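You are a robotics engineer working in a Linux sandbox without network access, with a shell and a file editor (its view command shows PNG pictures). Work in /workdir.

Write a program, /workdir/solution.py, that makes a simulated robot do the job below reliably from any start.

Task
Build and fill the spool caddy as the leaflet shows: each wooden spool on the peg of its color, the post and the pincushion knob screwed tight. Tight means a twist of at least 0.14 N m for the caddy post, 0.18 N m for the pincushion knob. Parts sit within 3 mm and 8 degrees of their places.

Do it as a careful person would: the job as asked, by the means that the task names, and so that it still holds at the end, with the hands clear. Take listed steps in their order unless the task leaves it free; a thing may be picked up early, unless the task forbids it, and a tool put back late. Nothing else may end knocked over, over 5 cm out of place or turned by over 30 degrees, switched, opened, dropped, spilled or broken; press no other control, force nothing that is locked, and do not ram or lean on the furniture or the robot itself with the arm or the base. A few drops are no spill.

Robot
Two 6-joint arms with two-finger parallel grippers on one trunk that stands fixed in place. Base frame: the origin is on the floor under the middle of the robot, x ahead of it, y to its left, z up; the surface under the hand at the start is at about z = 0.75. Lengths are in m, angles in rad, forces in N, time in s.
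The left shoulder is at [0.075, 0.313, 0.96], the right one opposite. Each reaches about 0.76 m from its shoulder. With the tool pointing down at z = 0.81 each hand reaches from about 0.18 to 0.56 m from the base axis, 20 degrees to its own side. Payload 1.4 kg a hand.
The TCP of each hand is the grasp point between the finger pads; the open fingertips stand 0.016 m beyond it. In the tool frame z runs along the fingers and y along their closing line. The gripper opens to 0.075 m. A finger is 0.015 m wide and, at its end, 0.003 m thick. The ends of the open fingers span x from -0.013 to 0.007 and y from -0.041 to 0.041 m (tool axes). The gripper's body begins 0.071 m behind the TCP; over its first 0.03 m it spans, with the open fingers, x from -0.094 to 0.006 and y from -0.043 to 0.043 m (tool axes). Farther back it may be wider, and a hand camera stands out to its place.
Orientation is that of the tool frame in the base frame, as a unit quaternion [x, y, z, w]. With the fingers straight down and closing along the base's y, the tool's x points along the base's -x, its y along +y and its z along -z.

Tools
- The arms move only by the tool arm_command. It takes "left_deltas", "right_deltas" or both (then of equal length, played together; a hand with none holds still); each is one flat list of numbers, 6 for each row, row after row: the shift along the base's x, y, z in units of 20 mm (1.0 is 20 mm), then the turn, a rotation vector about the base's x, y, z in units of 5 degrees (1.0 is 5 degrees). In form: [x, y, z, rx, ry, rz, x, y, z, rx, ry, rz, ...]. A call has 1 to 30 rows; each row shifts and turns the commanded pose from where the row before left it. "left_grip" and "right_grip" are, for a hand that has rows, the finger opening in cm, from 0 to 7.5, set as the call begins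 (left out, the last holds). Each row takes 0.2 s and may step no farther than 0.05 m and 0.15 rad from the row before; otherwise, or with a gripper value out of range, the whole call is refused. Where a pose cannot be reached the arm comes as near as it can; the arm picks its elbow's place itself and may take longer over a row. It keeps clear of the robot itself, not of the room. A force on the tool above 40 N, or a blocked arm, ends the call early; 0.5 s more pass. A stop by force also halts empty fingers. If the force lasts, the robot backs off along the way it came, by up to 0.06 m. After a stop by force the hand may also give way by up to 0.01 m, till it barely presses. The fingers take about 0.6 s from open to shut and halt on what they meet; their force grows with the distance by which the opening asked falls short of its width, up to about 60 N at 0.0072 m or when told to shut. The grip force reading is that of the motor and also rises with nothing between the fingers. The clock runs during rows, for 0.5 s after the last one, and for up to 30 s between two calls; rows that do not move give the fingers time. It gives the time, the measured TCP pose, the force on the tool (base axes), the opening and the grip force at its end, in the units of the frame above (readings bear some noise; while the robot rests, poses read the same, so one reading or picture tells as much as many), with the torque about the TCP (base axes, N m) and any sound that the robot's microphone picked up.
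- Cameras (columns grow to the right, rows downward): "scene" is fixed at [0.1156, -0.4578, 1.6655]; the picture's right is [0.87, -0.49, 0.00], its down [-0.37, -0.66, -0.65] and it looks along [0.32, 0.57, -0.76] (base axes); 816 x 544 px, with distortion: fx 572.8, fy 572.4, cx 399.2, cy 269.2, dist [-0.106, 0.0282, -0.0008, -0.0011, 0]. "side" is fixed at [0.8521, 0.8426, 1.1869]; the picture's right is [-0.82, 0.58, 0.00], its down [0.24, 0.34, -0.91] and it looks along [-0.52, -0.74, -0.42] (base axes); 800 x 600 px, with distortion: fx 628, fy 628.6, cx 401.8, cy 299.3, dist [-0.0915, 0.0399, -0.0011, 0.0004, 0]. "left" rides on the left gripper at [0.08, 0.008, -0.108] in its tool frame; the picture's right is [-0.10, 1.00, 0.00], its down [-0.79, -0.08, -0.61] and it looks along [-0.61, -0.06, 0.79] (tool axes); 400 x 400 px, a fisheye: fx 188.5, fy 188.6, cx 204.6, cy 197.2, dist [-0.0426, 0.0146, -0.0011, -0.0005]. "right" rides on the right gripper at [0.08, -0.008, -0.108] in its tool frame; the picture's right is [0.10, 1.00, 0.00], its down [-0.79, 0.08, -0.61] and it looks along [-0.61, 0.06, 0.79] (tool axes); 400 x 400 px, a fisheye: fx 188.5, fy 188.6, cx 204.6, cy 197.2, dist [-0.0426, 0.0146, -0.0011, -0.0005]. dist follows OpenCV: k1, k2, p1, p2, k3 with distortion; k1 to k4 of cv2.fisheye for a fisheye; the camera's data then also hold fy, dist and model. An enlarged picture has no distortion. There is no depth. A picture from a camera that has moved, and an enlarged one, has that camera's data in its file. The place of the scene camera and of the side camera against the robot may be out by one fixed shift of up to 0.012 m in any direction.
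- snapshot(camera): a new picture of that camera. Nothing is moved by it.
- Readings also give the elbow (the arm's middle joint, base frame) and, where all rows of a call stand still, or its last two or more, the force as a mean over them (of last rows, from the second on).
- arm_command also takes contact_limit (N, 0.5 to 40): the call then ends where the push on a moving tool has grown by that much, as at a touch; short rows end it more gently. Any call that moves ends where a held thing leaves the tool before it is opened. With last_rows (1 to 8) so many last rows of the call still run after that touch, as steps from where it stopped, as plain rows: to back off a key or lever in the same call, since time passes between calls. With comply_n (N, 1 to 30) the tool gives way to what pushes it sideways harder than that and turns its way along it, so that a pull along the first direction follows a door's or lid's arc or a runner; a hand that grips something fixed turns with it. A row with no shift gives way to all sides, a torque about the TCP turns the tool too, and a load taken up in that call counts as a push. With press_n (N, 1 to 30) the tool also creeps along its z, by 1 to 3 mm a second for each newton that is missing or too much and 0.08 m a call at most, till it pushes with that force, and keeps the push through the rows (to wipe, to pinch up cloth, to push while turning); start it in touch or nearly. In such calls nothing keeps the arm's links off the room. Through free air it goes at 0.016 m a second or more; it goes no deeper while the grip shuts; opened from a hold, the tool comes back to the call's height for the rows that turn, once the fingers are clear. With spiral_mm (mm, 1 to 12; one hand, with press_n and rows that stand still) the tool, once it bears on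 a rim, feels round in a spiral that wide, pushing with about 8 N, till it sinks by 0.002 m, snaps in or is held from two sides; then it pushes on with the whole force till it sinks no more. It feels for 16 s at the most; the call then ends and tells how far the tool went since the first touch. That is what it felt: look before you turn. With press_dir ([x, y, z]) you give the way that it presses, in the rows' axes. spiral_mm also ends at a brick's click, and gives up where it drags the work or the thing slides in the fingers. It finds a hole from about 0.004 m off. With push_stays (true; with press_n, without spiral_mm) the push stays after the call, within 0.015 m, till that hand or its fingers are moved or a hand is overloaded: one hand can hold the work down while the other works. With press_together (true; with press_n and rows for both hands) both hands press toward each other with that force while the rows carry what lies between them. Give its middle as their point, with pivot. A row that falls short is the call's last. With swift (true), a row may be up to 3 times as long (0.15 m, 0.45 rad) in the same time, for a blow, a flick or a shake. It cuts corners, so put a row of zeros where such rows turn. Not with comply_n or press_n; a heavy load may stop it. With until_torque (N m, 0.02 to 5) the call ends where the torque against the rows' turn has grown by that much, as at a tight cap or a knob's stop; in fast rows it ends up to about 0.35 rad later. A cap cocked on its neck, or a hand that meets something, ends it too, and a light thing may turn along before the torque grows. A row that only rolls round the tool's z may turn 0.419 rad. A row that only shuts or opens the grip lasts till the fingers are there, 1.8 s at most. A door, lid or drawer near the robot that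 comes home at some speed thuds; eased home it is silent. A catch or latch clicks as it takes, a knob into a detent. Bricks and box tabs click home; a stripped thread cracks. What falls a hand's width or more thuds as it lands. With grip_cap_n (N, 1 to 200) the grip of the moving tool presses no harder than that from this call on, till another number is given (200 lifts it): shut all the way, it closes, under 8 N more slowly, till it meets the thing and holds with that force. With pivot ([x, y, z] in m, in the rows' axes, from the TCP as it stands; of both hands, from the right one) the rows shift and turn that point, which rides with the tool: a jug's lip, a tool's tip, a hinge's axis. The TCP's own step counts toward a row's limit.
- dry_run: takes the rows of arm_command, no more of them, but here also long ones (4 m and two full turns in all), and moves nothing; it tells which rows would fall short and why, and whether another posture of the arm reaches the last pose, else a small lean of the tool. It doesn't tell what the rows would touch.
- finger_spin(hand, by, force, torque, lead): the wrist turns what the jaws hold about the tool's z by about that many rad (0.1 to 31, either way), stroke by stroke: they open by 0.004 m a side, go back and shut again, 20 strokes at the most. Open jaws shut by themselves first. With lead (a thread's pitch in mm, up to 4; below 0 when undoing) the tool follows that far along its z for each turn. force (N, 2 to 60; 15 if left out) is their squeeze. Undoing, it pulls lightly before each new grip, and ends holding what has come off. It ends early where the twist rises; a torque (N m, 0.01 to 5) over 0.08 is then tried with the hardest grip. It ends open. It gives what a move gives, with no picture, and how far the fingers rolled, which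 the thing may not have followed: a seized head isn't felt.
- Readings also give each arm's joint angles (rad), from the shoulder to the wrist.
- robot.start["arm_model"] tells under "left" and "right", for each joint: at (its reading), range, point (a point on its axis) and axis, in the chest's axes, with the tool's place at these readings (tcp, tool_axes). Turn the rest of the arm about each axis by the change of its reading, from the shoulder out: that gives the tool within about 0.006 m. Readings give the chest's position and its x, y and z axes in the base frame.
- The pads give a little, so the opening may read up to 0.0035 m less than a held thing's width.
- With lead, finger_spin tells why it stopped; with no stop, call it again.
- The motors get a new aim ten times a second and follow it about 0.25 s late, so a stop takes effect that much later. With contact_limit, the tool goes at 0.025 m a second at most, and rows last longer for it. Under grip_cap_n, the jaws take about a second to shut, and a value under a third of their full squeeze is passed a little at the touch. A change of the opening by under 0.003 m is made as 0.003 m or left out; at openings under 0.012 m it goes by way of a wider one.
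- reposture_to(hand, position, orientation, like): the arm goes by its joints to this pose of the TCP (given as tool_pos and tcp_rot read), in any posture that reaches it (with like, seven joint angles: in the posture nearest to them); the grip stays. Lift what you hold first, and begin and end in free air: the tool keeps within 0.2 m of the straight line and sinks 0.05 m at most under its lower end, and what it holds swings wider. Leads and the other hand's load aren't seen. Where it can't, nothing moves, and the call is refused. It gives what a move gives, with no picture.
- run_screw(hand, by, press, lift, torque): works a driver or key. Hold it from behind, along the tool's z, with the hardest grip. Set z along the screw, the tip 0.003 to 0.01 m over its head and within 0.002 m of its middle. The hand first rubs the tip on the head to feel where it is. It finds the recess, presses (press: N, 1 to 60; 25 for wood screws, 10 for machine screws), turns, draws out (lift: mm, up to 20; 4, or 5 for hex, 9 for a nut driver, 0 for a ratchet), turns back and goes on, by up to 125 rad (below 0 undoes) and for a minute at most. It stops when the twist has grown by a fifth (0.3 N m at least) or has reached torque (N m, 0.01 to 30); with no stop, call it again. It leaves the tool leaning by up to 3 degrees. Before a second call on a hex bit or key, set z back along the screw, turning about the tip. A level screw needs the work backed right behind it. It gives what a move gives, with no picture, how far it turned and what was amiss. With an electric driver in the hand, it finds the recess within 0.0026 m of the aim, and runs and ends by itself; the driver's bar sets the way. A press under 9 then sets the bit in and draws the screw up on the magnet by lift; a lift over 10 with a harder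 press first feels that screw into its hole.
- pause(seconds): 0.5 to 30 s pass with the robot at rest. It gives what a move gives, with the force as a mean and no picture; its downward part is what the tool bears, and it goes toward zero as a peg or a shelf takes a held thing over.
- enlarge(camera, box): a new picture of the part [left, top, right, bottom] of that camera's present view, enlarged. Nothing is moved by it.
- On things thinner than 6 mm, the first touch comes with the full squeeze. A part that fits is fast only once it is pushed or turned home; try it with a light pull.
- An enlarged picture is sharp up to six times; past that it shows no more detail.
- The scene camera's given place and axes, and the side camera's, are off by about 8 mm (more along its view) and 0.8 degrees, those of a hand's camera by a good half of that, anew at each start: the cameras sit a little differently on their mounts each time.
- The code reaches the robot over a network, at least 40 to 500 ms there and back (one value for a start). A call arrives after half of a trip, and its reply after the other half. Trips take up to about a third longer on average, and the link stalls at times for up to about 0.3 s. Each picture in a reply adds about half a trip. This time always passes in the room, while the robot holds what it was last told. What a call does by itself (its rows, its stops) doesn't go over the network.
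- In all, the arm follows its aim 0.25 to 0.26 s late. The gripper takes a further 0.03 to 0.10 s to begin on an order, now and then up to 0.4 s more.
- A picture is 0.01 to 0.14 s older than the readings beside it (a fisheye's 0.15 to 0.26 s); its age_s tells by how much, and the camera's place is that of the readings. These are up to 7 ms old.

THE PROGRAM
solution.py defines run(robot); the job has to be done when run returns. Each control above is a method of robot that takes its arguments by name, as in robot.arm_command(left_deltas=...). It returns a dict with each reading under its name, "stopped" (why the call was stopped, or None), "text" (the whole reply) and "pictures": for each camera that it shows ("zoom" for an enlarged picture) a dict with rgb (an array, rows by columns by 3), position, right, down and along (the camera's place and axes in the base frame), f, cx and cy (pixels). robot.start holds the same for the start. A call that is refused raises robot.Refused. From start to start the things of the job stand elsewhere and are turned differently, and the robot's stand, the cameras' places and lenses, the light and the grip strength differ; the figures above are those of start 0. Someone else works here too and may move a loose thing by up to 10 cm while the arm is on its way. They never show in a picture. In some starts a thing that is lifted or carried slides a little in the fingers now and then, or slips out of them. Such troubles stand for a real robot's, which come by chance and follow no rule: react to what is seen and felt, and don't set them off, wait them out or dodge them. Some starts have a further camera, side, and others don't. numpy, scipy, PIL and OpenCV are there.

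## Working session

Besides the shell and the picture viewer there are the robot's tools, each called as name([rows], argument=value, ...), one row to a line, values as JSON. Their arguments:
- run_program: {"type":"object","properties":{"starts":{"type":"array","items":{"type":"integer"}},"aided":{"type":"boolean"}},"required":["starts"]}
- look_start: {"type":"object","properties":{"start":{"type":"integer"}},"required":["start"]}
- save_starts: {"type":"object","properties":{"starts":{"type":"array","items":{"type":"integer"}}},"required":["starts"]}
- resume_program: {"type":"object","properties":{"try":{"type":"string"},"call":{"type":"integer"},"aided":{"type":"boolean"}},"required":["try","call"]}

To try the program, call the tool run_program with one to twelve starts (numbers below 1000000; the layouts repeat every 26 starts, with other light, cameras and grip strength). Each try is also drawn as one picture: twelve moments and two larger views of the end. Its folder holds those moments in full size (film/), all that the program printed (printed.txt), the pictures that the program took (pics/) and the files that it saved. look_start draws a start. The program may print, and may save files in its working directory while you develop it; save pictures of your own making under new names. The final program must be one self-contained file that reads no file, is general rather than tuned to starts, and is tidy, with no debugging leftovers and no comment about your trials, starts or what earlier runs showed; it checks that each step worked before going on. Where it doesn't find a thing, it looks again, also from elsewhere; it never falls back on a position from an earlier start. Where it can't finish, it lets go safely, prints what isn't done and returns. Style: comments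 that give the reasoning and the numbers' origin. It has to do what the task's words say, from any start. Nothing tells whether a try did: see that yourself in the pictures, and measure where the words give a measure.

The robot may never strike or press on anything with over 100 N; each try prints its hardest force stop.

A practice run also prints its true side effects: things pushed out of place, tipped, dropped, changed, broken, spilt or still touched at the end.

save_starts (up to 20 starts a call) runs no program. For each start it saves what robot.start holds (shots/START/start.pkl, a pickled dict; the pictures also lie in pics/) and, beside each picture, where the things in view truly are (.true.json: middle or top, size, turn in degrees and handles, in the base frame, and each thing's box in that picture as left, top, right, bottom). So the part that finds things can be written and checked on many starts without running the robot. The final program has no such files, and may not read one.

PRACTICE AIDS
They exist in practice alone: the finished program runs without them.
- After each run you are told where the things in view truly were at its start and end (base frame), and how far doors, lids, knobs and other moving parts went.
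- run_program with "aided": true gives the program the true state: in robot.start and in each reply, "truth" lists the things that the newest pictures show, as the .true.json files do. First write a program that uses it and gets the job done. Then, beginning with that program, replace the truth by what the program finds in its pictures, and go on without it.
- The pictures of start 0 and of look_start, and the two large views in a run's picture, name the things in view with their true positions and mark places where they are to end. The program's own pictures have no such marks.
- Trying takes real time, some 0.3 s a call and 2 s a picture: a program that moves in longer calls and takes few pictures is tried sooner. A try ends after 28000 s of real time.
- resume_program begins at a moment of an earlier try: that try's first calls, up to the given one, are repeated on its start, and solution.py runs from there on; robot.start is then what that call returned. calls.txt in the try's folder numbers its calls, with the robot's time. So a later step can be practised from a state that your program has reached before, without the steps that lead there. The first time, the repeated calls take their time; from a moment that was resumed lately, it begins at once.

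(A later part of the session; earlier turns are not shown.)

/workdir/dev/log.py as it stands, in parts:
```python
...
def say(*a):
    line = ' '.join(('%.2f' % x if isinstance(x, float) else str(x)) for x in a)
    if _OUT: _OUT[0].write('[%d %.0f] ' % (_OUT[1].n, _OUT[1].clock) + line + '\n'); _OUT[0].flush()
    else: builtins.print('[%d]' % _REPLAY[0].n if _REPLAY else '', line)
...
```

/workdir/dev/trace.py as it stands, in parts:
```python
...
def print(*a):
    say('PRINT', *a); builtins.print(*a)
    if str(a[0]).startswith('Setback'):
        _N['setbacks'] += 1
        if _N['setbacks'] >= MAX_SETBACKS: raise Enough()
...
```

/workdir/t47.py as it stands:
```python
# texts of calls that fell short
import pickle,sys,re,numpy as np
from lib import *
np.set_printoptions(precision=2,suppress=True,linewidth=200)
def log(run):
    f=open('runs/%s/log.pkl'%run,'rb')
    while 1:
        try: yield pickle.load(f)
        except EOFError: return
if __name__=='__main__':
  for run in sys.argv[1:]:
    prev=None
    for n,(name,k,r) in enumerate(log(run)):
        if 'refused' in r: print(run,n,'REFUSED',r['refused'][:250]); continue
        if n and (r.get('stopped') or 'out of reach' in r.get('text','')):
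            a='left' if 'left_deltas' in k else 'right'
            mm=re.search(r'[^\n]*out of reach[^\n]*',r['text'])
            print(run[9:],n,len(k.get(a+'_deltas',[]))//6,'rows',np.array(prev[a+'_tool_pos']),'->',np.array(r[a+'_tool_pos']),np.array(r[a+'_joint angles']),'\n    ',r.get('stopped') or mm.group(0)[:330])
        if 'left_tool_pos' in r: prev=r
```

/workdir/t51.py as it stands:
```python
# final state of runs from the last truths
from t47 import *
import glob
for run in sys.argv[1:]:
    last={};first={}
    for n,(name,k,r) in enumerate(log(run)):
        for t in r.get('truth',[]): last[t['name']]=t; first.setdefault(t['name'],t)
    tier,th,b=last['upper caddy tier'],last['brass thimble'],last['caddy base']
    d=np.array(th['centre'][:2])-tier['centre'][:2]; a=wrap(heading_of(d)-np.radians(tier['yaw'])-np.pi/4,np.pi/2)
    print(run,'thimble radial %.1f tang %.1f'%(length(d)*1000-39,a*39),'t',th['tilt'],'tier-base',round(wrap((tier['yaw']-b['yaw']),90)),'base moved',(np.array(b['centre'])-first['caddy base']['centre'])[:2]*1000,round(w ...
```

```bash
cd /workdir; grep -c "" runs/030_*/say.txt; grep -n "Setback\|LAID\|FOUND\|NO SIDE\|real time\|GONE\|NOT SEATED" runs/030_*/say.txt | grep -v start10 | cut -c10-170; python3 t51.py 030_start{0,15,38,53,54,56,58,59,61,63,65} 2>&1 | cut -c1-200
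```

```text
runs/030_start0/say.txt:251
runs/030_start10/say.txt:220
runs/030_start15/say.txt:260
runs/030_start38/say.txt:302
runs/030_start53/say.txt:238
runs/030_start54/say.txt:246
runs/030_start56/say.txt:240
runs/030_start58/say.txt:333
runs/030_start59/say.txt:262
runs/030_start61/say.txt:247
runs/030_start63/say.txt:225
runs/030_start65/say.txt:231
start0/say.txt:12:[141 166] LAID white [320 400 765] t90
start0/say.txt:14:[215 166] FOUND white [318 398 765] t89
start0/say.txt:20:[230 235] LAID white [240 480 765] t90
start0/say.txt:22:[286 235] FOUND white [241 476 765] t90
start0/say.txt:125:[604 795] PRINT Setback: the fingers missed the blue spool.
start0/say.txt:251:[1024 1605] real time 3914.41
start15/say.txt:1:[1 0] NO SIDE CAMERA
start15/say.txt:3:[18 24] PRINT Setback: the left hand has no clear way.
start15/say.txt:15:[151 214] LAID white [320 320 765] t90
start15/say.txt:17:[205 214] FOUND white [323 320 765] t90
start15/say.txt:23:[220 300] LAID white [ 280 -120  765] t90
start15/say.txt:25:[305 300] FOUND white [ 278 -116  765] t89
start15/say.txt:52:[413 664]   GONE orange [649 315 775] t38
start15/say.txt:104:[556 912]   GONE thimble [ 364 -225  760] t0
start15/say.txt:234:[1006 1834]   GONE thimble [527 195 826] t64
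start15/say.txt:260:[1117 2011] real time 4698.93
start38/say.txt:12:[149 274] LAID white [240 560 765] t90
start38/say.txt:14:[253 274] FOUND white [242 556 765] t89
start38/say.txt:20:[269 487] LAID white [400  40 765] t90
start38/say.txt:22:[318 487] FOUND white [398  40 765] t90
start38/say.txt:110:[580 1178] PRINT Setback: the white spool is not to be seen in the hand.
start38/say.txt:112:[597 1215]   GONE white [400 200 770] t0
start38/say.txt:132:[667 1377] PRINT Setback: the left arm was stopped: it cannot go on that way.
start38/say.txt:242:[1021 2209] PRINT Setback: no hand can get at the bobbin.
start38/say.txt:248:[1031 2293] PRINT Setback: no hand can get at the bobbin.
start38/say.txt:252:[1037 2304] PRINT Setback: no hand can get at the bobbin.
start38/say.txt:302:[1177 2654] real time 5874.35
start53/say.txt:1:[1 0] NO SIDE CAMERA
start53/say.txt:231:[732 1327] PRINT Setback: the upper tier is not where it was.
start53/say.txt:238:[760 1373] real time 3127.67
start54/say.txt:1:[1 0] NO SIDE CAMERA
start54/say.txt:13:[145 189] LAID white [ 360 -160  765] t90
start54/say.txt:15:[203 189] FOUND white [ 359 -159  765] t90
start54/say.txt:21:[219 264] LAID white [360   0 765] t90
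start54/say.txt:23:[277 264] FOUND white [362  -2 765] t90
start54/say.txt:149:[611 954] PRINT Setback: no hand can get at the pincushion knob.
start54/say.txt:151:[616 965]   GONE knob [633 -98 759] t0
start54/say.txt:246:[951 1648] real time 4101.82
start56/say.txt:12:[123 174] LAID white [440 480 765] t90
start56/say.txt:14:[160 174] FOUND white [443 480 765] t90
start56/say.txt:20:[177 237] LAID white [320 120 765] t90
start56/say.txt:22:[214 237] FOUND white [318 119 765] t90
start56/say.txt:240:[893 1609] real time 3826.38
start58/say.txt:1:[1 0] NO SIDE CAMERA
start58/say.txt:13:[169 224] LAID white [360 520 765] t90
start58/say.txt:15:[292 224] FOUND white [363 522 765] t89
start58/say.txt:21:[307 382] LAID white [360 120 765] t90
start58/say.txt:23:[387 382] FOUND white [359 119 765] t90
start58/say.txt:47:[456 571] PRINT Setback: the caddy post does not go onto its peg.
start58/say.txt:235:[1012 1763] PRINT Setback: the bobbin cannot be lined up with its peg.
start58/say.txt:255:[1068 1863] PRINT Setback: the bobbin cannot be lined up with its peg.
start58/say.txt:275:[1129 1972] PRINT Setback: the bobbin cannot be lined up with its peg.
start58/say.txt:333:[1301 2308] real time 5366.18
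start59/say.txt:1:[1 0] NO SIDE CAMERA
start59/say.txt:13:[120 216] LAID white [280 360 765] t90
start59/say.txt:15:[159 216] FOUND white [279 356 765] t90
start59/say.txt:21:[174 300] LAID white [360   0 765] t90
start59/say.txt:23:[215 300] FOUND white [361   0 765] t90
start59/say.txt:262:[952 2068] real time 4880.71
start61/say.txt:12:[151 200] LAID white [360 280 765] t90
start61/say.txt:14:[218 200] FOUND white [362 281 765] t90
start61/say.txt:20:[234 279] LAID white [360  40 765] t90
start61/say.txt:22:[318 279] FOUND white [358  43 765] t90
start61/say.txt:247:[1028 1845] real time 4378.72
start63/say.txt:225:[845 1438] real time 3368.16
start65/say.txt:1:[1 0] NO SIDE CAMERA
start65/say.txt:46:[234 510]   GONE white [468 429 779] t0
start65/say.txt:231:[764 1721] real time 3682.58
030_start0 thimble radial -0.9 tang -0.0 t 0 tier-base 0 base moved [ 0. -1.] -4 knob z 0.89
030_start15 thimble radial -0.8 tang 0.7 t 0 tier-base 0 base moved [1. 5.] -2 knob z 0.89
030_start38 thimble radial 1.0 tang -0.6 t 0 tier-base 0 base moved [-3.  6.] -2 knob z 0.89
030_start53 thimble radial -2.0 tang -0.4 t 0 tier-base 0 base moved [0. 4.] -2 knob z 0.89
030_start54 thimble radial -1.5 tang -1.3 t 0 tier-base 0 base moved [3. 9.] -1 knob z 0.89
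030_start56 thimble radial -1.4 tang -0.3 t 0 tier-base -2 base moved [-63.  -8.] -1 knob z 0.89
030_start58 thimble radial -2.2 tang 0.5 t 0 tier-base -1 base moved [-2.  5.] -2 knob z 0.89
030_start59 thimble radial -0.7 tang -1.2 t 0 tier-base 0 base moved [-2. -2.] -2 knob z 0.89
030_start61 thimble radial -1.2 tang 1.7 t 0 tier-base 0 base moved [3. 3.] -3 knob z 0.89
030_start63 thimble radial -0.4 tang 1.7 t 0 tier-base -1 base moved [-8. 11.] 0 knob z 0.89
030_start65 thimble radial -2.8 tang -1.8 t 0 tier-base 0 base moved [4. 3.] -3 knob z 0.89
```

```bash
cd /workdir; cat t51.py; for s in 65 58 53 54 61; do echo == $s; grep -n "plan thimble" -A14 runs/030_start$s/say.txt | grep "gauge\|inspect\|aim\|plan th" | cut -c1-150; done
```

```text
# final state of runs from the last truths
from t47 import *
import glob
for run in sys.argv[1:]:
    last={};first={}
    for n,(name,k,r) in enumerate(log(run)):
        for t in r.get('truth',[]): last[t['name']]=t; first.setdefault(t['name'],t)
    tier,th,b=last['upper caddy tier'],last['brass thimble'],last['caddy base']
    d=np.array(th['centre'][:2])-tier['centre'][:2]; a=wrap(heading_of(d)-np.radians(tier['yaw'])-np.pi/4,np.pi/2)
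    print(run,'thimble radial %.1f tang %.1f'%(length(d)*1000-39,a*39),'t',th['tilt'],'tier-base',round(wrap((tier['yaw']-b['yaw']),90)),'base moved',(np.array(b['centre'])-first['caddy base']['centre'])[:2]*1000,round(wrap(b['yaw']-first['caddy base']['yaw'],360)),'knob z',last['pincushion knob']['centre'][2])
== 65
211:[694 1573] plan thimble [ 517 -201  760] t0 left cost 1.15 seat pitch 50 open 33 q [-0.82  1.31 -0.79  0.18 -0.08  0.03] cpu 3.49
216-[705 1610]   gauge [-5.34  0.72 27.6 ] lean [0.44 0.   0.  ] + sup 0.98 dheld [-0.17 -0.1   0.48]
217-[711 1622]   aim 123:2.4@3 36:1.3@4 3:0.7@4 6:0.9@5 3:2.0@1 36:1.0@2
218-[712 1622]   gauge [-1.31  0.09 16.46] lean [-0.54  1.33  0.  ] + sup 0.88 dheld [ 0.38  0.09 -0.46]
219-[719 1635]   aim 236:1.7@17 3:0.7@18 16:1.0@19 36:2.2@14 36:1.8@15 36:1.3@15 3:0.3@16
220-[721 1637]   gauge [0.88 0.94 1.32] lean [0.13 1.58 0.  ] + sup 0.63 dheld [-0.61 -0.2   0.73]
221-[723 1642]   aim 2:1.3@1 26:1.2@19 6:1.3@19
222-[725 1644]   gauge [0.54 1.16 0.97] lean [-0.67  1.59  0.  ] + sup 0.67 dheld [ 0.19 -0.03 -0.21]
223-[730 1649]   inspect [ 1.04  1.38 -0.07] lean [-0.93 -0.21  0.  ] +++ sup  dheld 
== 58
314:[1237 2184] plan thimble [636  -2 760] t0 right cost 0.98 seat pitch 40 open 33 q [ 0.49  1.24 -0.76  0.33 -0.   -0.07] cpu 1.03
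319-[1246 2202]   gauge [-6.07  1.09 26.83] lean [-0.3 -1.2  0. ] + sup 0.86 dheld [-0.28 -0.06  0.39]
320-[1251 2211]   aim 123:1.1@6 36:0.8@6 36:0.9@4 3:1.0@6 36:0.3@4
321-[1252 2211]   gauge [ 0.32 -0.94 17.84] lean [-0.32 -0.37  0.  ] + sup 0.79 dheld [ 0.3  -0.03 -0.27]
322-[1256 2218]   aim 236:1.8@23 23:0.9@21 3:0.9@21 3:0.5@18
323-[1258 2220]   gauge [0.96 0.53 3.77] lean [0.11 0.33 0.  ] + sup 0.64 dheld [-0.2   0.08  0.3 ]
324-[1262 2224]   inspect [ 2.01  0.7  -0.33] lean [0.61 0.08 0.  ] ++ sup  dheld 
== 53
215:[692 1254] plan thimble [ 709 -133  760] t0 right cost 2.53 spin 45 pitch 52 open 33 q [ 0.16  1.26 -0.7   0.08  0.46 -0.31] cpu 0.58
218:[702 1279] plan thimble [ 709 -133  760] t0 right cost 2.43 seat pitch 50 open 33 q [ 0.2   1.23 -0.65  0.05  0.3  -0.18] cpu 0.46
223-[712 1302]   gauge [-6.14  0.45 27.19] lean [-0.41  2.52  0.  ] + sup 0.86 dheld [ 0.1  -0.04  0.04]
224-[714 1305]   gauge [-3.76 -3.03 23.81] lean [0.12 0.81 0.  ] + sup 0.83 dheld [ 0.13  0.03 -0.19]
225-[716 1308]   aim 235:2.8@9 3:0.5@3
226-[717 1308]   gauge [ 1.01 -0.82 17.52] lean [ 0.9  -0.17  0.  ] + sup 0.82 dheld [-0.11 -0.09  0.29]
227-[720 1313]   aim 36:3.4@26 3:0.5@20 2:0.6@20
228-[722 1315]   gauge [-1.09 -0.5   1.07] lean [1.66 1.39 0.  ] + sup 0.83 dheld [ 0.4 -0.  -0.7]
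229-[727 1322]   aim 2:1.6@-0 256:0.9@16 236:1.2@16 23:1.4@16 23:0.4@14 2:0.5@20
230-[729 1324]   gauge [0.04 0.46 3.72] lean [ 0.37 -3.93  0.  ] + sup 0.77 dheld [-0.55  0.   -0.16]
== 54
227:[892 1534] plan thimble [ 713 -257  760] t0 right cost 1.14 spin 90 pitch 45 open 33 q [ 0.09  1.18 -0.59  0.12 -0.06  0.04] cpu 1.12
230:[902 1569] plan thimble [ 713 -257  760] t0 right cost 1.13 seat pitch 45 open 33 q [ 0.09  1.18 -0.59  0.12 -0.06  0.04] cpu 0.92
235-[912 1592]   gauge [-4.85  0.46 27.64] lean [-0.32  0.64  0.  ] + sup 0.92 dheld [ 0.17 -0.04 -0.25]
236-[914 1596]   aim 235:4.1@9 36:0.3@3
237-[915 1596]   gauge [-0.03 -0.55 16.15] lean [1.7  0.42 0.  ] + sup 0.93 dheld [-0.21  0.06  0.34]
238-[922 1606]   aim 236:1.2@18 23:1.9@23 23:1.3@22 23:0.9@22 2:0.8@22 2:2.6@25 23:1.1@21
239-[924 1608]   gauge [ 0.32 -0.19  0.89] lean [2.89 1.05 0.  ] + sup 0.68 dheld [-0.56  0.04  0.89]
240-[927 1612]   inspect [-0.06  0.01  0.74] lean [ 0.1  -0.36  0.  ] + sup  dheld 
== 61
226:[957 1703] plan thimble [ 366 -224  760] t0 right cost 2.52 spin 90 pitch 50 open 33 q [-0.01  0.36  1.12 -0.55  0.62 -0.65] cpu 4.14
229:[967 1743] plan thimble [ 366 -224  760] t0 right cost 2.08 seat pitch 52 open 33 q [-0.03  0.38  1.14 -0.61  0.65 -0.64] cpu 3.60
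234-[977 1769]   gauge [-5.52 -1.28 28.6 ] lean [-0.   0.1  0. ] + sup 0.98 dheld [-0.07 -0.04  0.24]
235-[980 1775]   aim 235:2.2@6 235:0.7@7 3:0.2@6
236-[981 1775]   gauge [ 0.72 -0.85 20.11] lean [ 0.98 -0.57  0.  ] + sup 0.87 dheld [-0.19  0.11  0.29]
237-[988 1787]   aim 23:1.5@20 236:1.7@20 23:1.6@21 3:2.5@12 3:1.8@22 3:2.0@13 3:0.4@18
238-[990 1789]   gauge [1.23 0.63 0.51] lean [2.38 0.   0.  ] + sup 0.82 dheld [-0.15 -0.04  0.06]
239-[997 1801]   aim 2:0.8@0 236:0.7@15 36:2.0@21 36:2.2@13 36:1.6@22 3:1.3@21 2:1.3@21 2:1.2@20
240-[999 1803]   gauge [ 0.67 -0.69  3.94] lean [ 1.79 -0.07  0.  ] + sup 0.83 dheld [ 0.08 -0.01  0.1 ]
241-[1003 1806]   inspect [-1.7  -0.63  1.21] lean [0.53 1.99 0.  ] ++ sup  dheld 
```

```bash
cd /workdir; sed -n 24,56p runs/030_start58/say.txt | cut -c1-150; echo ...; sed -n 214,300p runs/030_start58/say.txt | cut -c1-150
```

```text
[387 382] plan post [408 219 765] t93 left cost 2.37 seat pitch 50 open 44 q [-0.17  0.43  1.06 -0.77 -0.17  0.13] cpu 1.23
[394 444]   hover [0. 0. 0.] [408 219 765] t93 ok
[395 458]   down err [1.29 0.25 0.37] F [0.9 2.3 3.6]
[398 461]   held [ 1.21 -1.39  5.83] swing 4.7 open 22.5/15.0 sup 0.82
[401 471]   held [ 3.91 -0.3  -3.73] swing 0.5 open 22.5/15.0 sup 0.54
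[403 474]   held [0.19 0.34 0.11] swing 0.3 open 22.5/15.0 sup 0.52
[404 474]   gauge [ 0.03  0.67 25.45] lean [ 0.2  -0.45  0.  ] + sup 0.50 dheld [-0.24  0.04 -0.04]
[411 487]   aim 236:1.5@5 3:1.8@5 136:1.5@5 13:1.6@5 13:1.5@5 13:1.4@5 13:1.5@5
[412 487]   gauge [-0.01  2.73 16.12] lean [-0.04  0.56  0.  ] + sup 0.54 dheld [-1.69 -0.34  2.3 ]
[414 491]   aim 236:0.9@2 23:0.6@2
[419 501]   enter BLOCKED 2:1.2@2 W:1.5@1 W:2.1@2
[421 504]   gauge [ 0.37 -1.16 16.86] lean [-1.01 -0.04  0.  ] + sup 0.49 dheld [ 0.34 -0.55 -0.42]
[424 509]   aim 235:1.5@4 36:0.7@3 23:0.6@3
[429 520]   enter BLOCKED 2:1.1@3 W:1.9@3 W:2.3@2
[431 522]   gauge [ 1.79  3.54 18.33] lean [ 0.01 -0.35  0.  ] + sup 0.52 dheld [0.2  0.42 0.13]
[434 527]   aim 5:1.0@4 56:0.7@4 56:0.6@5
[439 538]   enter BLOCKED 2:0.3@3 W:1.2@2 W:1.8@2
[441 540]   gauge [ 1.    1.48 19.63] lean [-0.51 -0.41  0.  ] + sup 0.53 dheld [ 0.   -0.25 -0.25]
[442 543]   aim 25:0.5@5
[447 554]   enter BLOCKED 2:1.2@3 W:1.1@2 W:2.7@2
[449 556]   gauge [ 0.91  2.23 18.54] lean [-0.15 -0.24  0.  ] + sup 0.50 dheld [ 0.1   0.07 -0.04]
[450 558]   aim 56:0.4@4
[455 569]   enter BLOCKED 2:0.2@3 W:0.6@3 W:1.3@2
[456 571] PRINT Setback: the caddy post does not go onto its peg.
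[460 574]   held [-0.09 -0.23 -0.11] swing 0.2 open 22.5/15.0 sup 0.53
[462 583]   down err [-0.09 -0.33  5.42] F [-0.3 -0.9  4.6]
[481 595] plan post [400 -40 805] t0 right cost 0.21 seat pitch 40 open 44 q [ 0.67  0.39  0.66 -0.24 -0.   -0.06] cpu 4.79
[487 616]   hover [ 2.19 -0.91  0.  ] [402 -41 805] t0 ok
[488 620]   down err [1.38 0.36 0.93] F [-0.1  1.2  4.3]
[491 624]   held [ 1.4   0.47 -0.06] swing 3.1 open 25.1/15.0 sup 0.67
[493 628]   held [ 0.02 -0.21 -0.05] swing 0.9 open 25.1/15.0 sup 0.64
[495 628]   gauge [-4.68 -1.29 25.92] lean [-0.58 -2.19  0.  ] ++ sup 0.75 dheld [-0.09 -0.14 -1.52]
[498 632]   gauge [ 0.5  -0.7  20.68] lean [-0.04 -2.58  0.  ] ++ sup 0.63 dheld [-0.15  0.23 -0.21]
...
[958 1667]   gauge [-3.46 -1.36 23.34] lean [-0.35  0.16  0.  ] + sup 0.82 dheld [ 0.09 -0.   -0.34]
[965 1678]   aim 235:0.6@7 26:0.3@7 2:0.8@6 3:0.9@3 3:1.7@7 3:1.7@7 3:1.6@7
[966 1678]   gauge [ 2.89 -1.09 21.46] lean [-0.24 -0.08  0.  ] + sup 0.69 dheld [ 0.02 -0.    0.15]
[970 1684]   aim 36:1.1@7 3:1.3@3 3:1.6@8 3:0.6@5
[971 1686]   enter OK 2:1.0@-6
[975 1691]   inspect [0.03 0.31 0.01] lean [ 0.21 -0.12  0.  ] + sup  dheld 
[975 1691] STATE 10 after call 974
[975 1691] plan bobbin [ 473 -187  765] t0 left cost 1.95 seat pitch 48 open 35 q [-0.77  1.23 -0.71  0.32 -0.45  0.44] cpu 2.40
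[980 1709]   hover [-1.97 -0.53  0.  ] [ 471 -188  765] t0 ok
[981 1715]   down err [-0.31 -0.68 -1.05] F [ 3.7 -1.5  2.2]
[984 1719]   held [-2.78  0.21  0.44] swing 1.2 open 19.1/11.6 sup 0.67
[986 1724]   held [ 0.4   0.02 -0.6 ] swing 0.1 open 19.1/11.6 sup 0.55
[987 1724]   gauge [-5.17  1.5  27.79] lean [1.17 0.7  0.  ] + sup 0.57 dheld [ 0.02 -0.04  0.09]
[994 1736]   aim 123:2.8@7 35:2.5@5 13:1.4@4 6:1.8@4 236:3.1@6 236:1.9@5 36:1.9@3
[995 1736]   gauge [-0.44  0.59 14.3 ] lean [ 3.82 12.09  0.  ] + sup 0.53 dheld [ 0.39 -1.18  2.02]
[997 1739]   gauge [-5.77  1.77 24.2 ] lean [1.76 3.67 0.  ] + sup 0.49 dheld [0.1  0.33 0.06]
[999 1742]   gauge [-3.7   1.82 21.64] lean [1.79 1.75 0.  ] + sup 0.52 dheld [-0.17  0.63  0.13]
[1001 1745]   gauge [-2.65  1.95 22.45] lean [0.36 0.86 0.  ] + sup 0.53 dheld [-0.04 -0.07  0.24]
[1008 1757]   aim 123:2.2@7 36:0.7@5 6:2.2@5 6:1.9@4 36:3.2@11 236:1.5@5 36:1.9@3
[1009 1757]   gauge [-3.85  2.06 15.58] lean [-0.12  7.08  0.  ] + sup 0.47 dheld [ 1.27  0.93 -1.11]
[1011 1760]   gauge [-4.34  1.35 25.13] lean [-1.14 -8.88  0.  ] + sup 0.72 dheld [-1.25 -0.55 -1.62]
[1012 1763] PRINT Setback: the bobbin cannot be lined up with its peg.
[1016 1766]   held [-0.67 -0.14  0.88] swing 0.1 open 19.1/11.6 sup 0.62
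[1018 1777]   down err [ 2.5  -1.67  2.71] F [2.7 1.2 4.4]
[1024 1787]   tier yaw rel -1.0 [12.0, -169.0] abs 10.7
[1027 1787] plan bobbin [360  40 756] t0 left cost 1.75 seat pitch 40 open 35 q [-0.71  0.48  0.77 -0.36  0.01 -0.02] cpu 3.56
[1029 1805]   hover [ 2.27 -1.03  0.  ] [362  39 756] t0 ok
[1030 1808]   down err [ 0.84 -1.18  0.85] F [1.9 1.1 2.6]
[1033 1812]   held [-1.77 -0.04 -0.7 ] swing 1.2 open 18.9/11.6 sup 0.66
[1035 1816]   held [ 0.37  0.06 -0.58] swing 0.1 open 18.9/11.6 sup 0.57
[1036 1816]   gauge [-5.6   2.43 27.08] lean [0.95 0.69 0.  ] + sup 0.58 dheld [ 0.1   0.02 -0.18]
[1038 1821]   aim 123:2.7@5 236:0.4@4
[1039 1821]   gauge [-0.01  0.31 17.38] lean [1.99 2.29 0.  ] + sup 0.52 dheld [-0.03 -0.04  0.02]
[1041 1824]   gauge [-2.94  1.53 22.16] lean [1.18 1.18 0.  ] + sup 0.50 dheld [0.07 0.01 0.  ]
[1048 1835]   aim 236:3.7@6 236:1.4@5 36:2.3@3 36:3.1@11 236:0.7@-0 2:1.5@1 36:2.5@9
[1049 1835]   gauge [ 3.18  1.44 22.32] lean [-0.87  3.77  0.  ] + sup 0.57 dheld [ 0.03  0.05 -0.14]
[1051 1838]   gauge [-3.93  1.71 21.25] lean [0.79 1.97 0.  ] + sup 0.55 dheld [-0.04  0.02  0.09]
[1058 1849]   aim 236:3.4@6 236:1.3@5 6:0.9@7 26:0.8@-0 2:1.5@2 36:1.6@8 236:0.9@2
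[1059 1849]   gauge [-1.01  0.71 13.42] lean [-0.86  5.76  0.  ] + sup 0.55 dheld [-0.08  0.02  0.05]
[1061 1852]   gauge [-3.33  2.06 24.02] lean [1.12 2.1  0.  ] + sup 0.65 dheld [ 0.03 -0.02  0.03]
[1068 1863]   aim 236:1.8@6 36:1.6@4 36:0.6@10 2:0.8@-1 2:1.2@4 6:0.4@7 2:1.4@3
[1068 1863] PRINT Setback: the bobbin cannot be lined up with its peg.
[1072 1866]   held [-0.24 -0.02  0.3 ] swing 0.0 open 18.9/11.6 sup 0.70
[1074 1877]   down err [ 2.8  -2.09  2.84] F [0.3 0.3 5. ]
[1080 1887]   tier yaw rel -1.1 [12.0, -169.0] abs 10.7
[1083 1887] plan bobbin [360  40 756] t0 left cost 2.12 seat pitch 40 open 35 q [-0.9   0.68  0.29  0.5   0.69 -1.4 ] cpu 3.75
[1085 1905]   hover [ 2.78 -2.06  0.  ] [363  38 756] t0 ok
[1086 1908]   down err [ 0.95 -0.35  0.65] F [0.7 0.2 2.7]
[1089 1911]   held [-0.88  0.2  -1.58] swing 1.1 open 19.1/11.6 sup 0.74
[1091 1918]   held [ 0.06  0.03 -0.14] swing 0.1 open 19.1/11.6 sup 0.59
[1092 1918]   gauge [-5.35  1.69 26.05] lean [0.91 0.66 0.  ] + sup 0.58 dheld [ 0.05 -0.01 -0.07]
[1099 1929]   aim 123:3.3@6 236:1.7@5 36:1.8@3 36:2.4@9 236:2.0@2 6:1.2@4 6:1.3@5
[1100 1929]   gauge [-0.79  0.52 19.18] lean [-0.16  4.01  0.  ] + sup 0.55 dheld [-0.08 -0.1   0.24]
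[1102 1932]   gauge [-3.56  0.83 20.71] lean [1.04 1.88 0.  ] + sup 0.56 dheld [ 0.01 -0.    0.08]
[1109 1944]   aim 236:2.9@6 36:1.5@5 6:1.5@7 26:0.7@0 2:1.5@3 36:2.1@11 236:0.8@-1
[1110 1944]   gauge [-1.23  0.74 12.74] lean [-0.4   6.19  0.  ] + sup 0.52 dheld [-0.09  0.03  0.08]
[1112 1947]   gauge [-3.73  2.08 21.51] lean [0.68 2.33 0.  ] + sup 0.63 dheld [ 0.09  0.03 -0.23]
[1119 1958]   aim 236:3.0@6 236:1.3@4 36:2.6@3 236:2.3@5 36:1.1@4 6:1.4@4 36:1.2@12
[1120 1958]   gauge [ 2.63 -0.51 25.89] lean [-1.18  4.32  0.  ] + sup 0.65 dheld [-0.14 -0.07  0.22]
[1122 1961]   gauge [-3.62  2.71 21.28] lean [1.04 2.5  0.  ] + sup 0.65 dheld [ 0.13  0.1  -0.18]
[1129 1972]   aim 123:2.6@6 35:1.8@5 6:1.5@6 236:1.9@4 236:1.0@4 6:0.4@7 2:1.7@3
[1129 1972] PRINT Setback: the bobbin cannot be lined up with its peg.
[1133 1975]   held [-0.38 -0.09  0.48] swing 0.4 open 18.9/11.6 sup 0.70
[1135 1985]   down err [ 2.76 -2.24  2.4 ] F [1.  1.4 5.3]
[1141 1995]   tier yaw rel -1.2 [12.0, -169.0] abs 10.6
[1144 1995] plan bobbin [360  80 756] t0 left cost 1.85 seat pitch 40 open 35 q [-0.61  0.42  0.88 -0.41 -0.06  0.06] cpu 3.53
[1146 2012]   hover [ 3.23 -2.06  0.  ] [363  78 756] t0 ok
[1147 2016]   down err [ 1.64 -0.86  0.87] F [1.6 0.4 3.1]
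[1150 2020]   held [-1.57  0.02 -0.58] swing 0.9 open 19.3/11.6 sup 0.66
[1152 2024]   held [ 0.54  0.14 -0.92] swing 0.1 open 19.3/11.6 sup 0.59
[1153 2024]   gauge [-7.2   1.64 26.06] lean [0.86 1.04 0.  ] + sup 0.55 dheld [ 0.06 -0.01 -0.  ]
[1154 2027]   aim 123:0.4@4
[1155 2027]   gauge [ 0.45  0.2  17.05] lean [1.04 2.18 0.  ] + sup 0.52 dheld [ 0.04 -0.04 -0.03]
[1157 2030]   gauge [-3.89  1.39 21.73] lean [0.89 1.24 0.  ] + sup 0.50 dheld [ 0.05  0.03 -0.13]
[1164 2042]   aim 123:2.8@6 36:1.8@4 6:1.8@3 36:3.1@9 236:1.4@4 1:1.9@4 35:4.3@12
[1165 2042]   gauge [ 4.34  3.69 25.58] lean [2.86 2.66 0.  ] + sup 0.52 dheld [-0.01 -0.01 -0.03]
[1167 2045]   gauge [-4.61  0.14 21.67] lean [0.97 2.15 0.  ] + sup 0.53 dheld [-0.02  0.06 -0.02]
[1173 2055]   aim 236:3.9@7 36:1.4@5 6:1.7@6 236:3.9@6 123:1.6@5 36:0.8@4
[1174 2055]   gauge [-0.52  0.45 17.88] lean [0.17 4.75 0.  ] + sup 0.50 dheld [ 0.02 -0.03 -0.05]
[1176 2058]   gauge [-2.73  1.42 21.84] lean [0.82 1.93 0.  ] + sup 0.53 dheld [-0.15 -0.07  0.36]
[1182 2068]   aim 236:4.2@7 236:2.0@6 36:1.3@5 16:1.7@5 236:3.8@6 236:0.8@4
[1187 2079]   enter OK 2:2.1@0 W:2.4@1 W:0.4@-11
[1193 2085]   inspect [ 0.45  0.27 -0.12] lean [ 0.14 -0.48  0.  ] +++ sup  dheld 
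[1193 2085] STATE 11 after call 1192
[1193 2085] plan bobbin [ 507 -344  756] t0 right cost 2.36 spin 135 pitch 48 open 35 q [-0.11  0.56  0.74 -0.62  0.06 -0.13] cpu 2.00
[1196 2097]   down err [ 0.7  -0.74  1.58] F [ 1.2 -0.4  3.1]
[1201 2111]   stroke 110 0.00 caddy 108.5 off [ 0.33 -1.18] drift [ 2.29 -4.54] [-97.0, -158.0, 83.0, 73.0]
```

```bash
cd /workdir; cat > t69.py <<'E'
from t47 import *
import glob,pickle,os
rows=[]
for run in sorted(glob.glob('runs/029_*')+glob.glob('runs/030_*')):
    run=run[5:]
    J={}; last=None
    for n,(name,k,r) in enumerate(log(run)):
        if 'left_joint angles' in r: last={a:np.array(r[a+'_joint angles']) for a in('left','right')}
        J[n]=last
    cur=None
    for line in open('runs/%s/say.txt'%run):
        m=re.match(r'\[(\d+) (\d+)\] +(.*)',line)
        if not m: continue
        n,t,txt=int(m[1]),int(m[2]),m[3]
        if txt.startswith('plan') and ' seat ' in txt:
            cur=dict(run=run,part=txt.split()[1],arm='left' if ' left ' in txt else 'right',n=n,g=0,blocked=0,jogs=0,q=None,fail=0)
        elif txt.startswith('plan'): cur=None
        elif cur and txt.startswith('gauge'):
            cur['g']+=1
            if cur['q'] is None: cur['q']=J[n-1][cur['arm']]; cur['t']=t
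        elif cur and txt.startswith('aim'): cur['jogs']+=txt.count('@')
        elif cur and 'BLOCKED' in txt: cur['blocked']+=1
        elif cur and cur['q'] is not None and (txt.startswith('inspect') or 'Setback' in txt):
            cur['fail']='Setback' in txt; cur['t']=t-cur['t']; rows.append(cur); cur=None
pickle.dump(rows,open('seat.pkl','wb'))
q3=np.array([r['q'][3]-np.pi/2 for r in rows])
for lo in np.arange(-1.1,1.4,0.15):
    m=[r for r,q in zip(rows,q3) if lo<=q<lo+.15]
    if m: print('%.2f'%lo,len(m),'gauges %.1f jogs %.1f blocked %.2f fail %d time %.0f'%tuple([np.mean([r[k] for r in m]) for k in('g','jogs','blocked')]+[sum(r['fail'] for r in m),np.mean([r['t'] for r in m])]))
for r,q in zip(rows,q3):
    if r['g']>5 or r['fail'] or r['blocked']>1: print(r['run'],r['n'],r['part'],r['arm'],'q3 %.2f'%q,r['q'],r['g'],r['jogs'],r['blocked'],r['fail'])
E
OMP_NUM_THREADS=1 python3 t69.py
```

```text
-0.80 35 gauges 2.5 jogs 6.2 blocked 0.06 fail 1 time 24
-0.65 43 gauges 2.6 jogs 8.0 blocked 0.16 fail 1 time 27
-0.50 30 gauges 2.3 jogs 8.5 blocked 0.03 fail 0 time 27
-0.35 19 gauges 2.7 jogs 6.8 blocked 0.32 fail 1 time 29
-0.20 14 gauges 4.5 jogs 11.9 blocked 0.79 fail 2 time 49
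-0.05 35 gauges 3.0 jogs 7.3 blocked 0.29 fail 2 time 33
0.10 38 gauges 2.8 jogs 7.8 blocked 0.00 fail 2 time 27
0.25 46 gauges 2.1 jogs 5.0 blocked 0.04 fail 2 time 24
0.40 39 gauges 2.3 jogs 5.0 blocked 0.00 fail 4 time 25
0.55 19 gauges 2.5 jogs 4.4 blocked 0.05 fail 1 time 24
0.70 6 gauges 2.5 jogs 7.5 blocked 0.00 fail 0 time 31
029_start0 265 yellow left q3 0.56 [ 0.41  0.29  0.    2.13 -0.03  1.52 -0.05] 1 0 0 True
029_start15 332 red left q3 0.43 [0.48 0.41 0.   2.   0.12 1.61 0.07] 1 0 0 True
029_start3 669 bobbin left q3 -0.37 [ 0.1   0.76  0.    1.2   0.89  0.69 -1.23] 7 27 1 False
029_start38 872 bobbin left q3 -0.18 [ 0.24  0.6   0.    1.39  1.14  1.68 -1.78] 14 28 5 True
029_start38 972 bobbin left q3 -0.02 [0.25 0.5  0.   1.55 0.84 2.17 1.16] 12 20 5 True
029_start38 1056 bobbin left q3 0.08 [0.29 0.47 0.   1.66 0.73 2.31 1.15] 20 39 5 True
029_start38 1181 bobbin left q3 -0.33 [ 0.21  0.68  0.    1.24  1.25  1.59 -1.61] 14 23 5 True
029_start4 94 post left q3 0.29 [ 0.55  0.57  0.    1.86 -0.2   1.54 -0.01] 1 0 0 True
029_start4 233 green left q3 0.43 [ 0.7   0.4   0.    2.    0.04  1.57 -0.02] 1 0 0 True
029_start8 217 green left q3 0.30 [ 0.47  0.48  0.    1.87  0.06  1.59 -0.01] 3 8 1 True
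029_start8 315 yellow left q3 0.49 [0.39 0.35 0.   2.06 0.02 1.63 0.04] 1 0 0 True
030_start0 858 bobbin left q3 0.46 [ 0.38  0.24  0.    2.03  0.01  1.39 -0.17] 6 21 0 False
030_start10 653 bobbin left q3 -0.11 [0.38 0.63 0.   1.46 0.26 1.64 0.09] 10 10 1 True
030_start38 963 bobbin left q3 -0.04 [0.31 0.54 0.   1.53 0.86 2.33 1.23] 7 22 0 False
030_start38 1064 bobbin left q3 -0.17 [0.33 0.63 0.   1.4  1.07 2.38 1.47] 6 14 1 False
030_start53 702 thimble right q3 -0.70 [ 0.58  0.96  0.    0.87  0.52  0.93 -0.56] 5 11 0 True
030_start58 387 post left q3 -0.52 [ 0.71  1.03  0.    1.05  1.04  2.24 -1.55] 6 17 5 True
030_start58 975 bobbin left q3 0.41 [ 0.39  0.3   0.    1.98  0.07  1.5  -0.07] 7 14 0 True
030_start58 1027 bobbin left q3 0.22 [ 0.4   0.38  0.    1.79  0.33  1.52 -0.09] 7 23 0 True
030_start58 1083 bobbin left q3 0.22 [ 0.4   0.38  0.    1.79  0.33  1.5  -0.09] 7 28 0 True
030_start58 1144 bobbin left q3 0.20 [ 0.36  0.39  0.    1.77  0.36  1.39 -0.26] 7 20 0 False
030_start59 704 bobbin right q3 -0.18 [ 0.8   0.74  0.    1.39  0.    1.55 -0.06] 12 52 4 False
030_start63 734 bobbin right q3 -0.79 [ 0.46  0.96  0.    0.78  1.02  0.94 -0.99] 6 15 0 False
```

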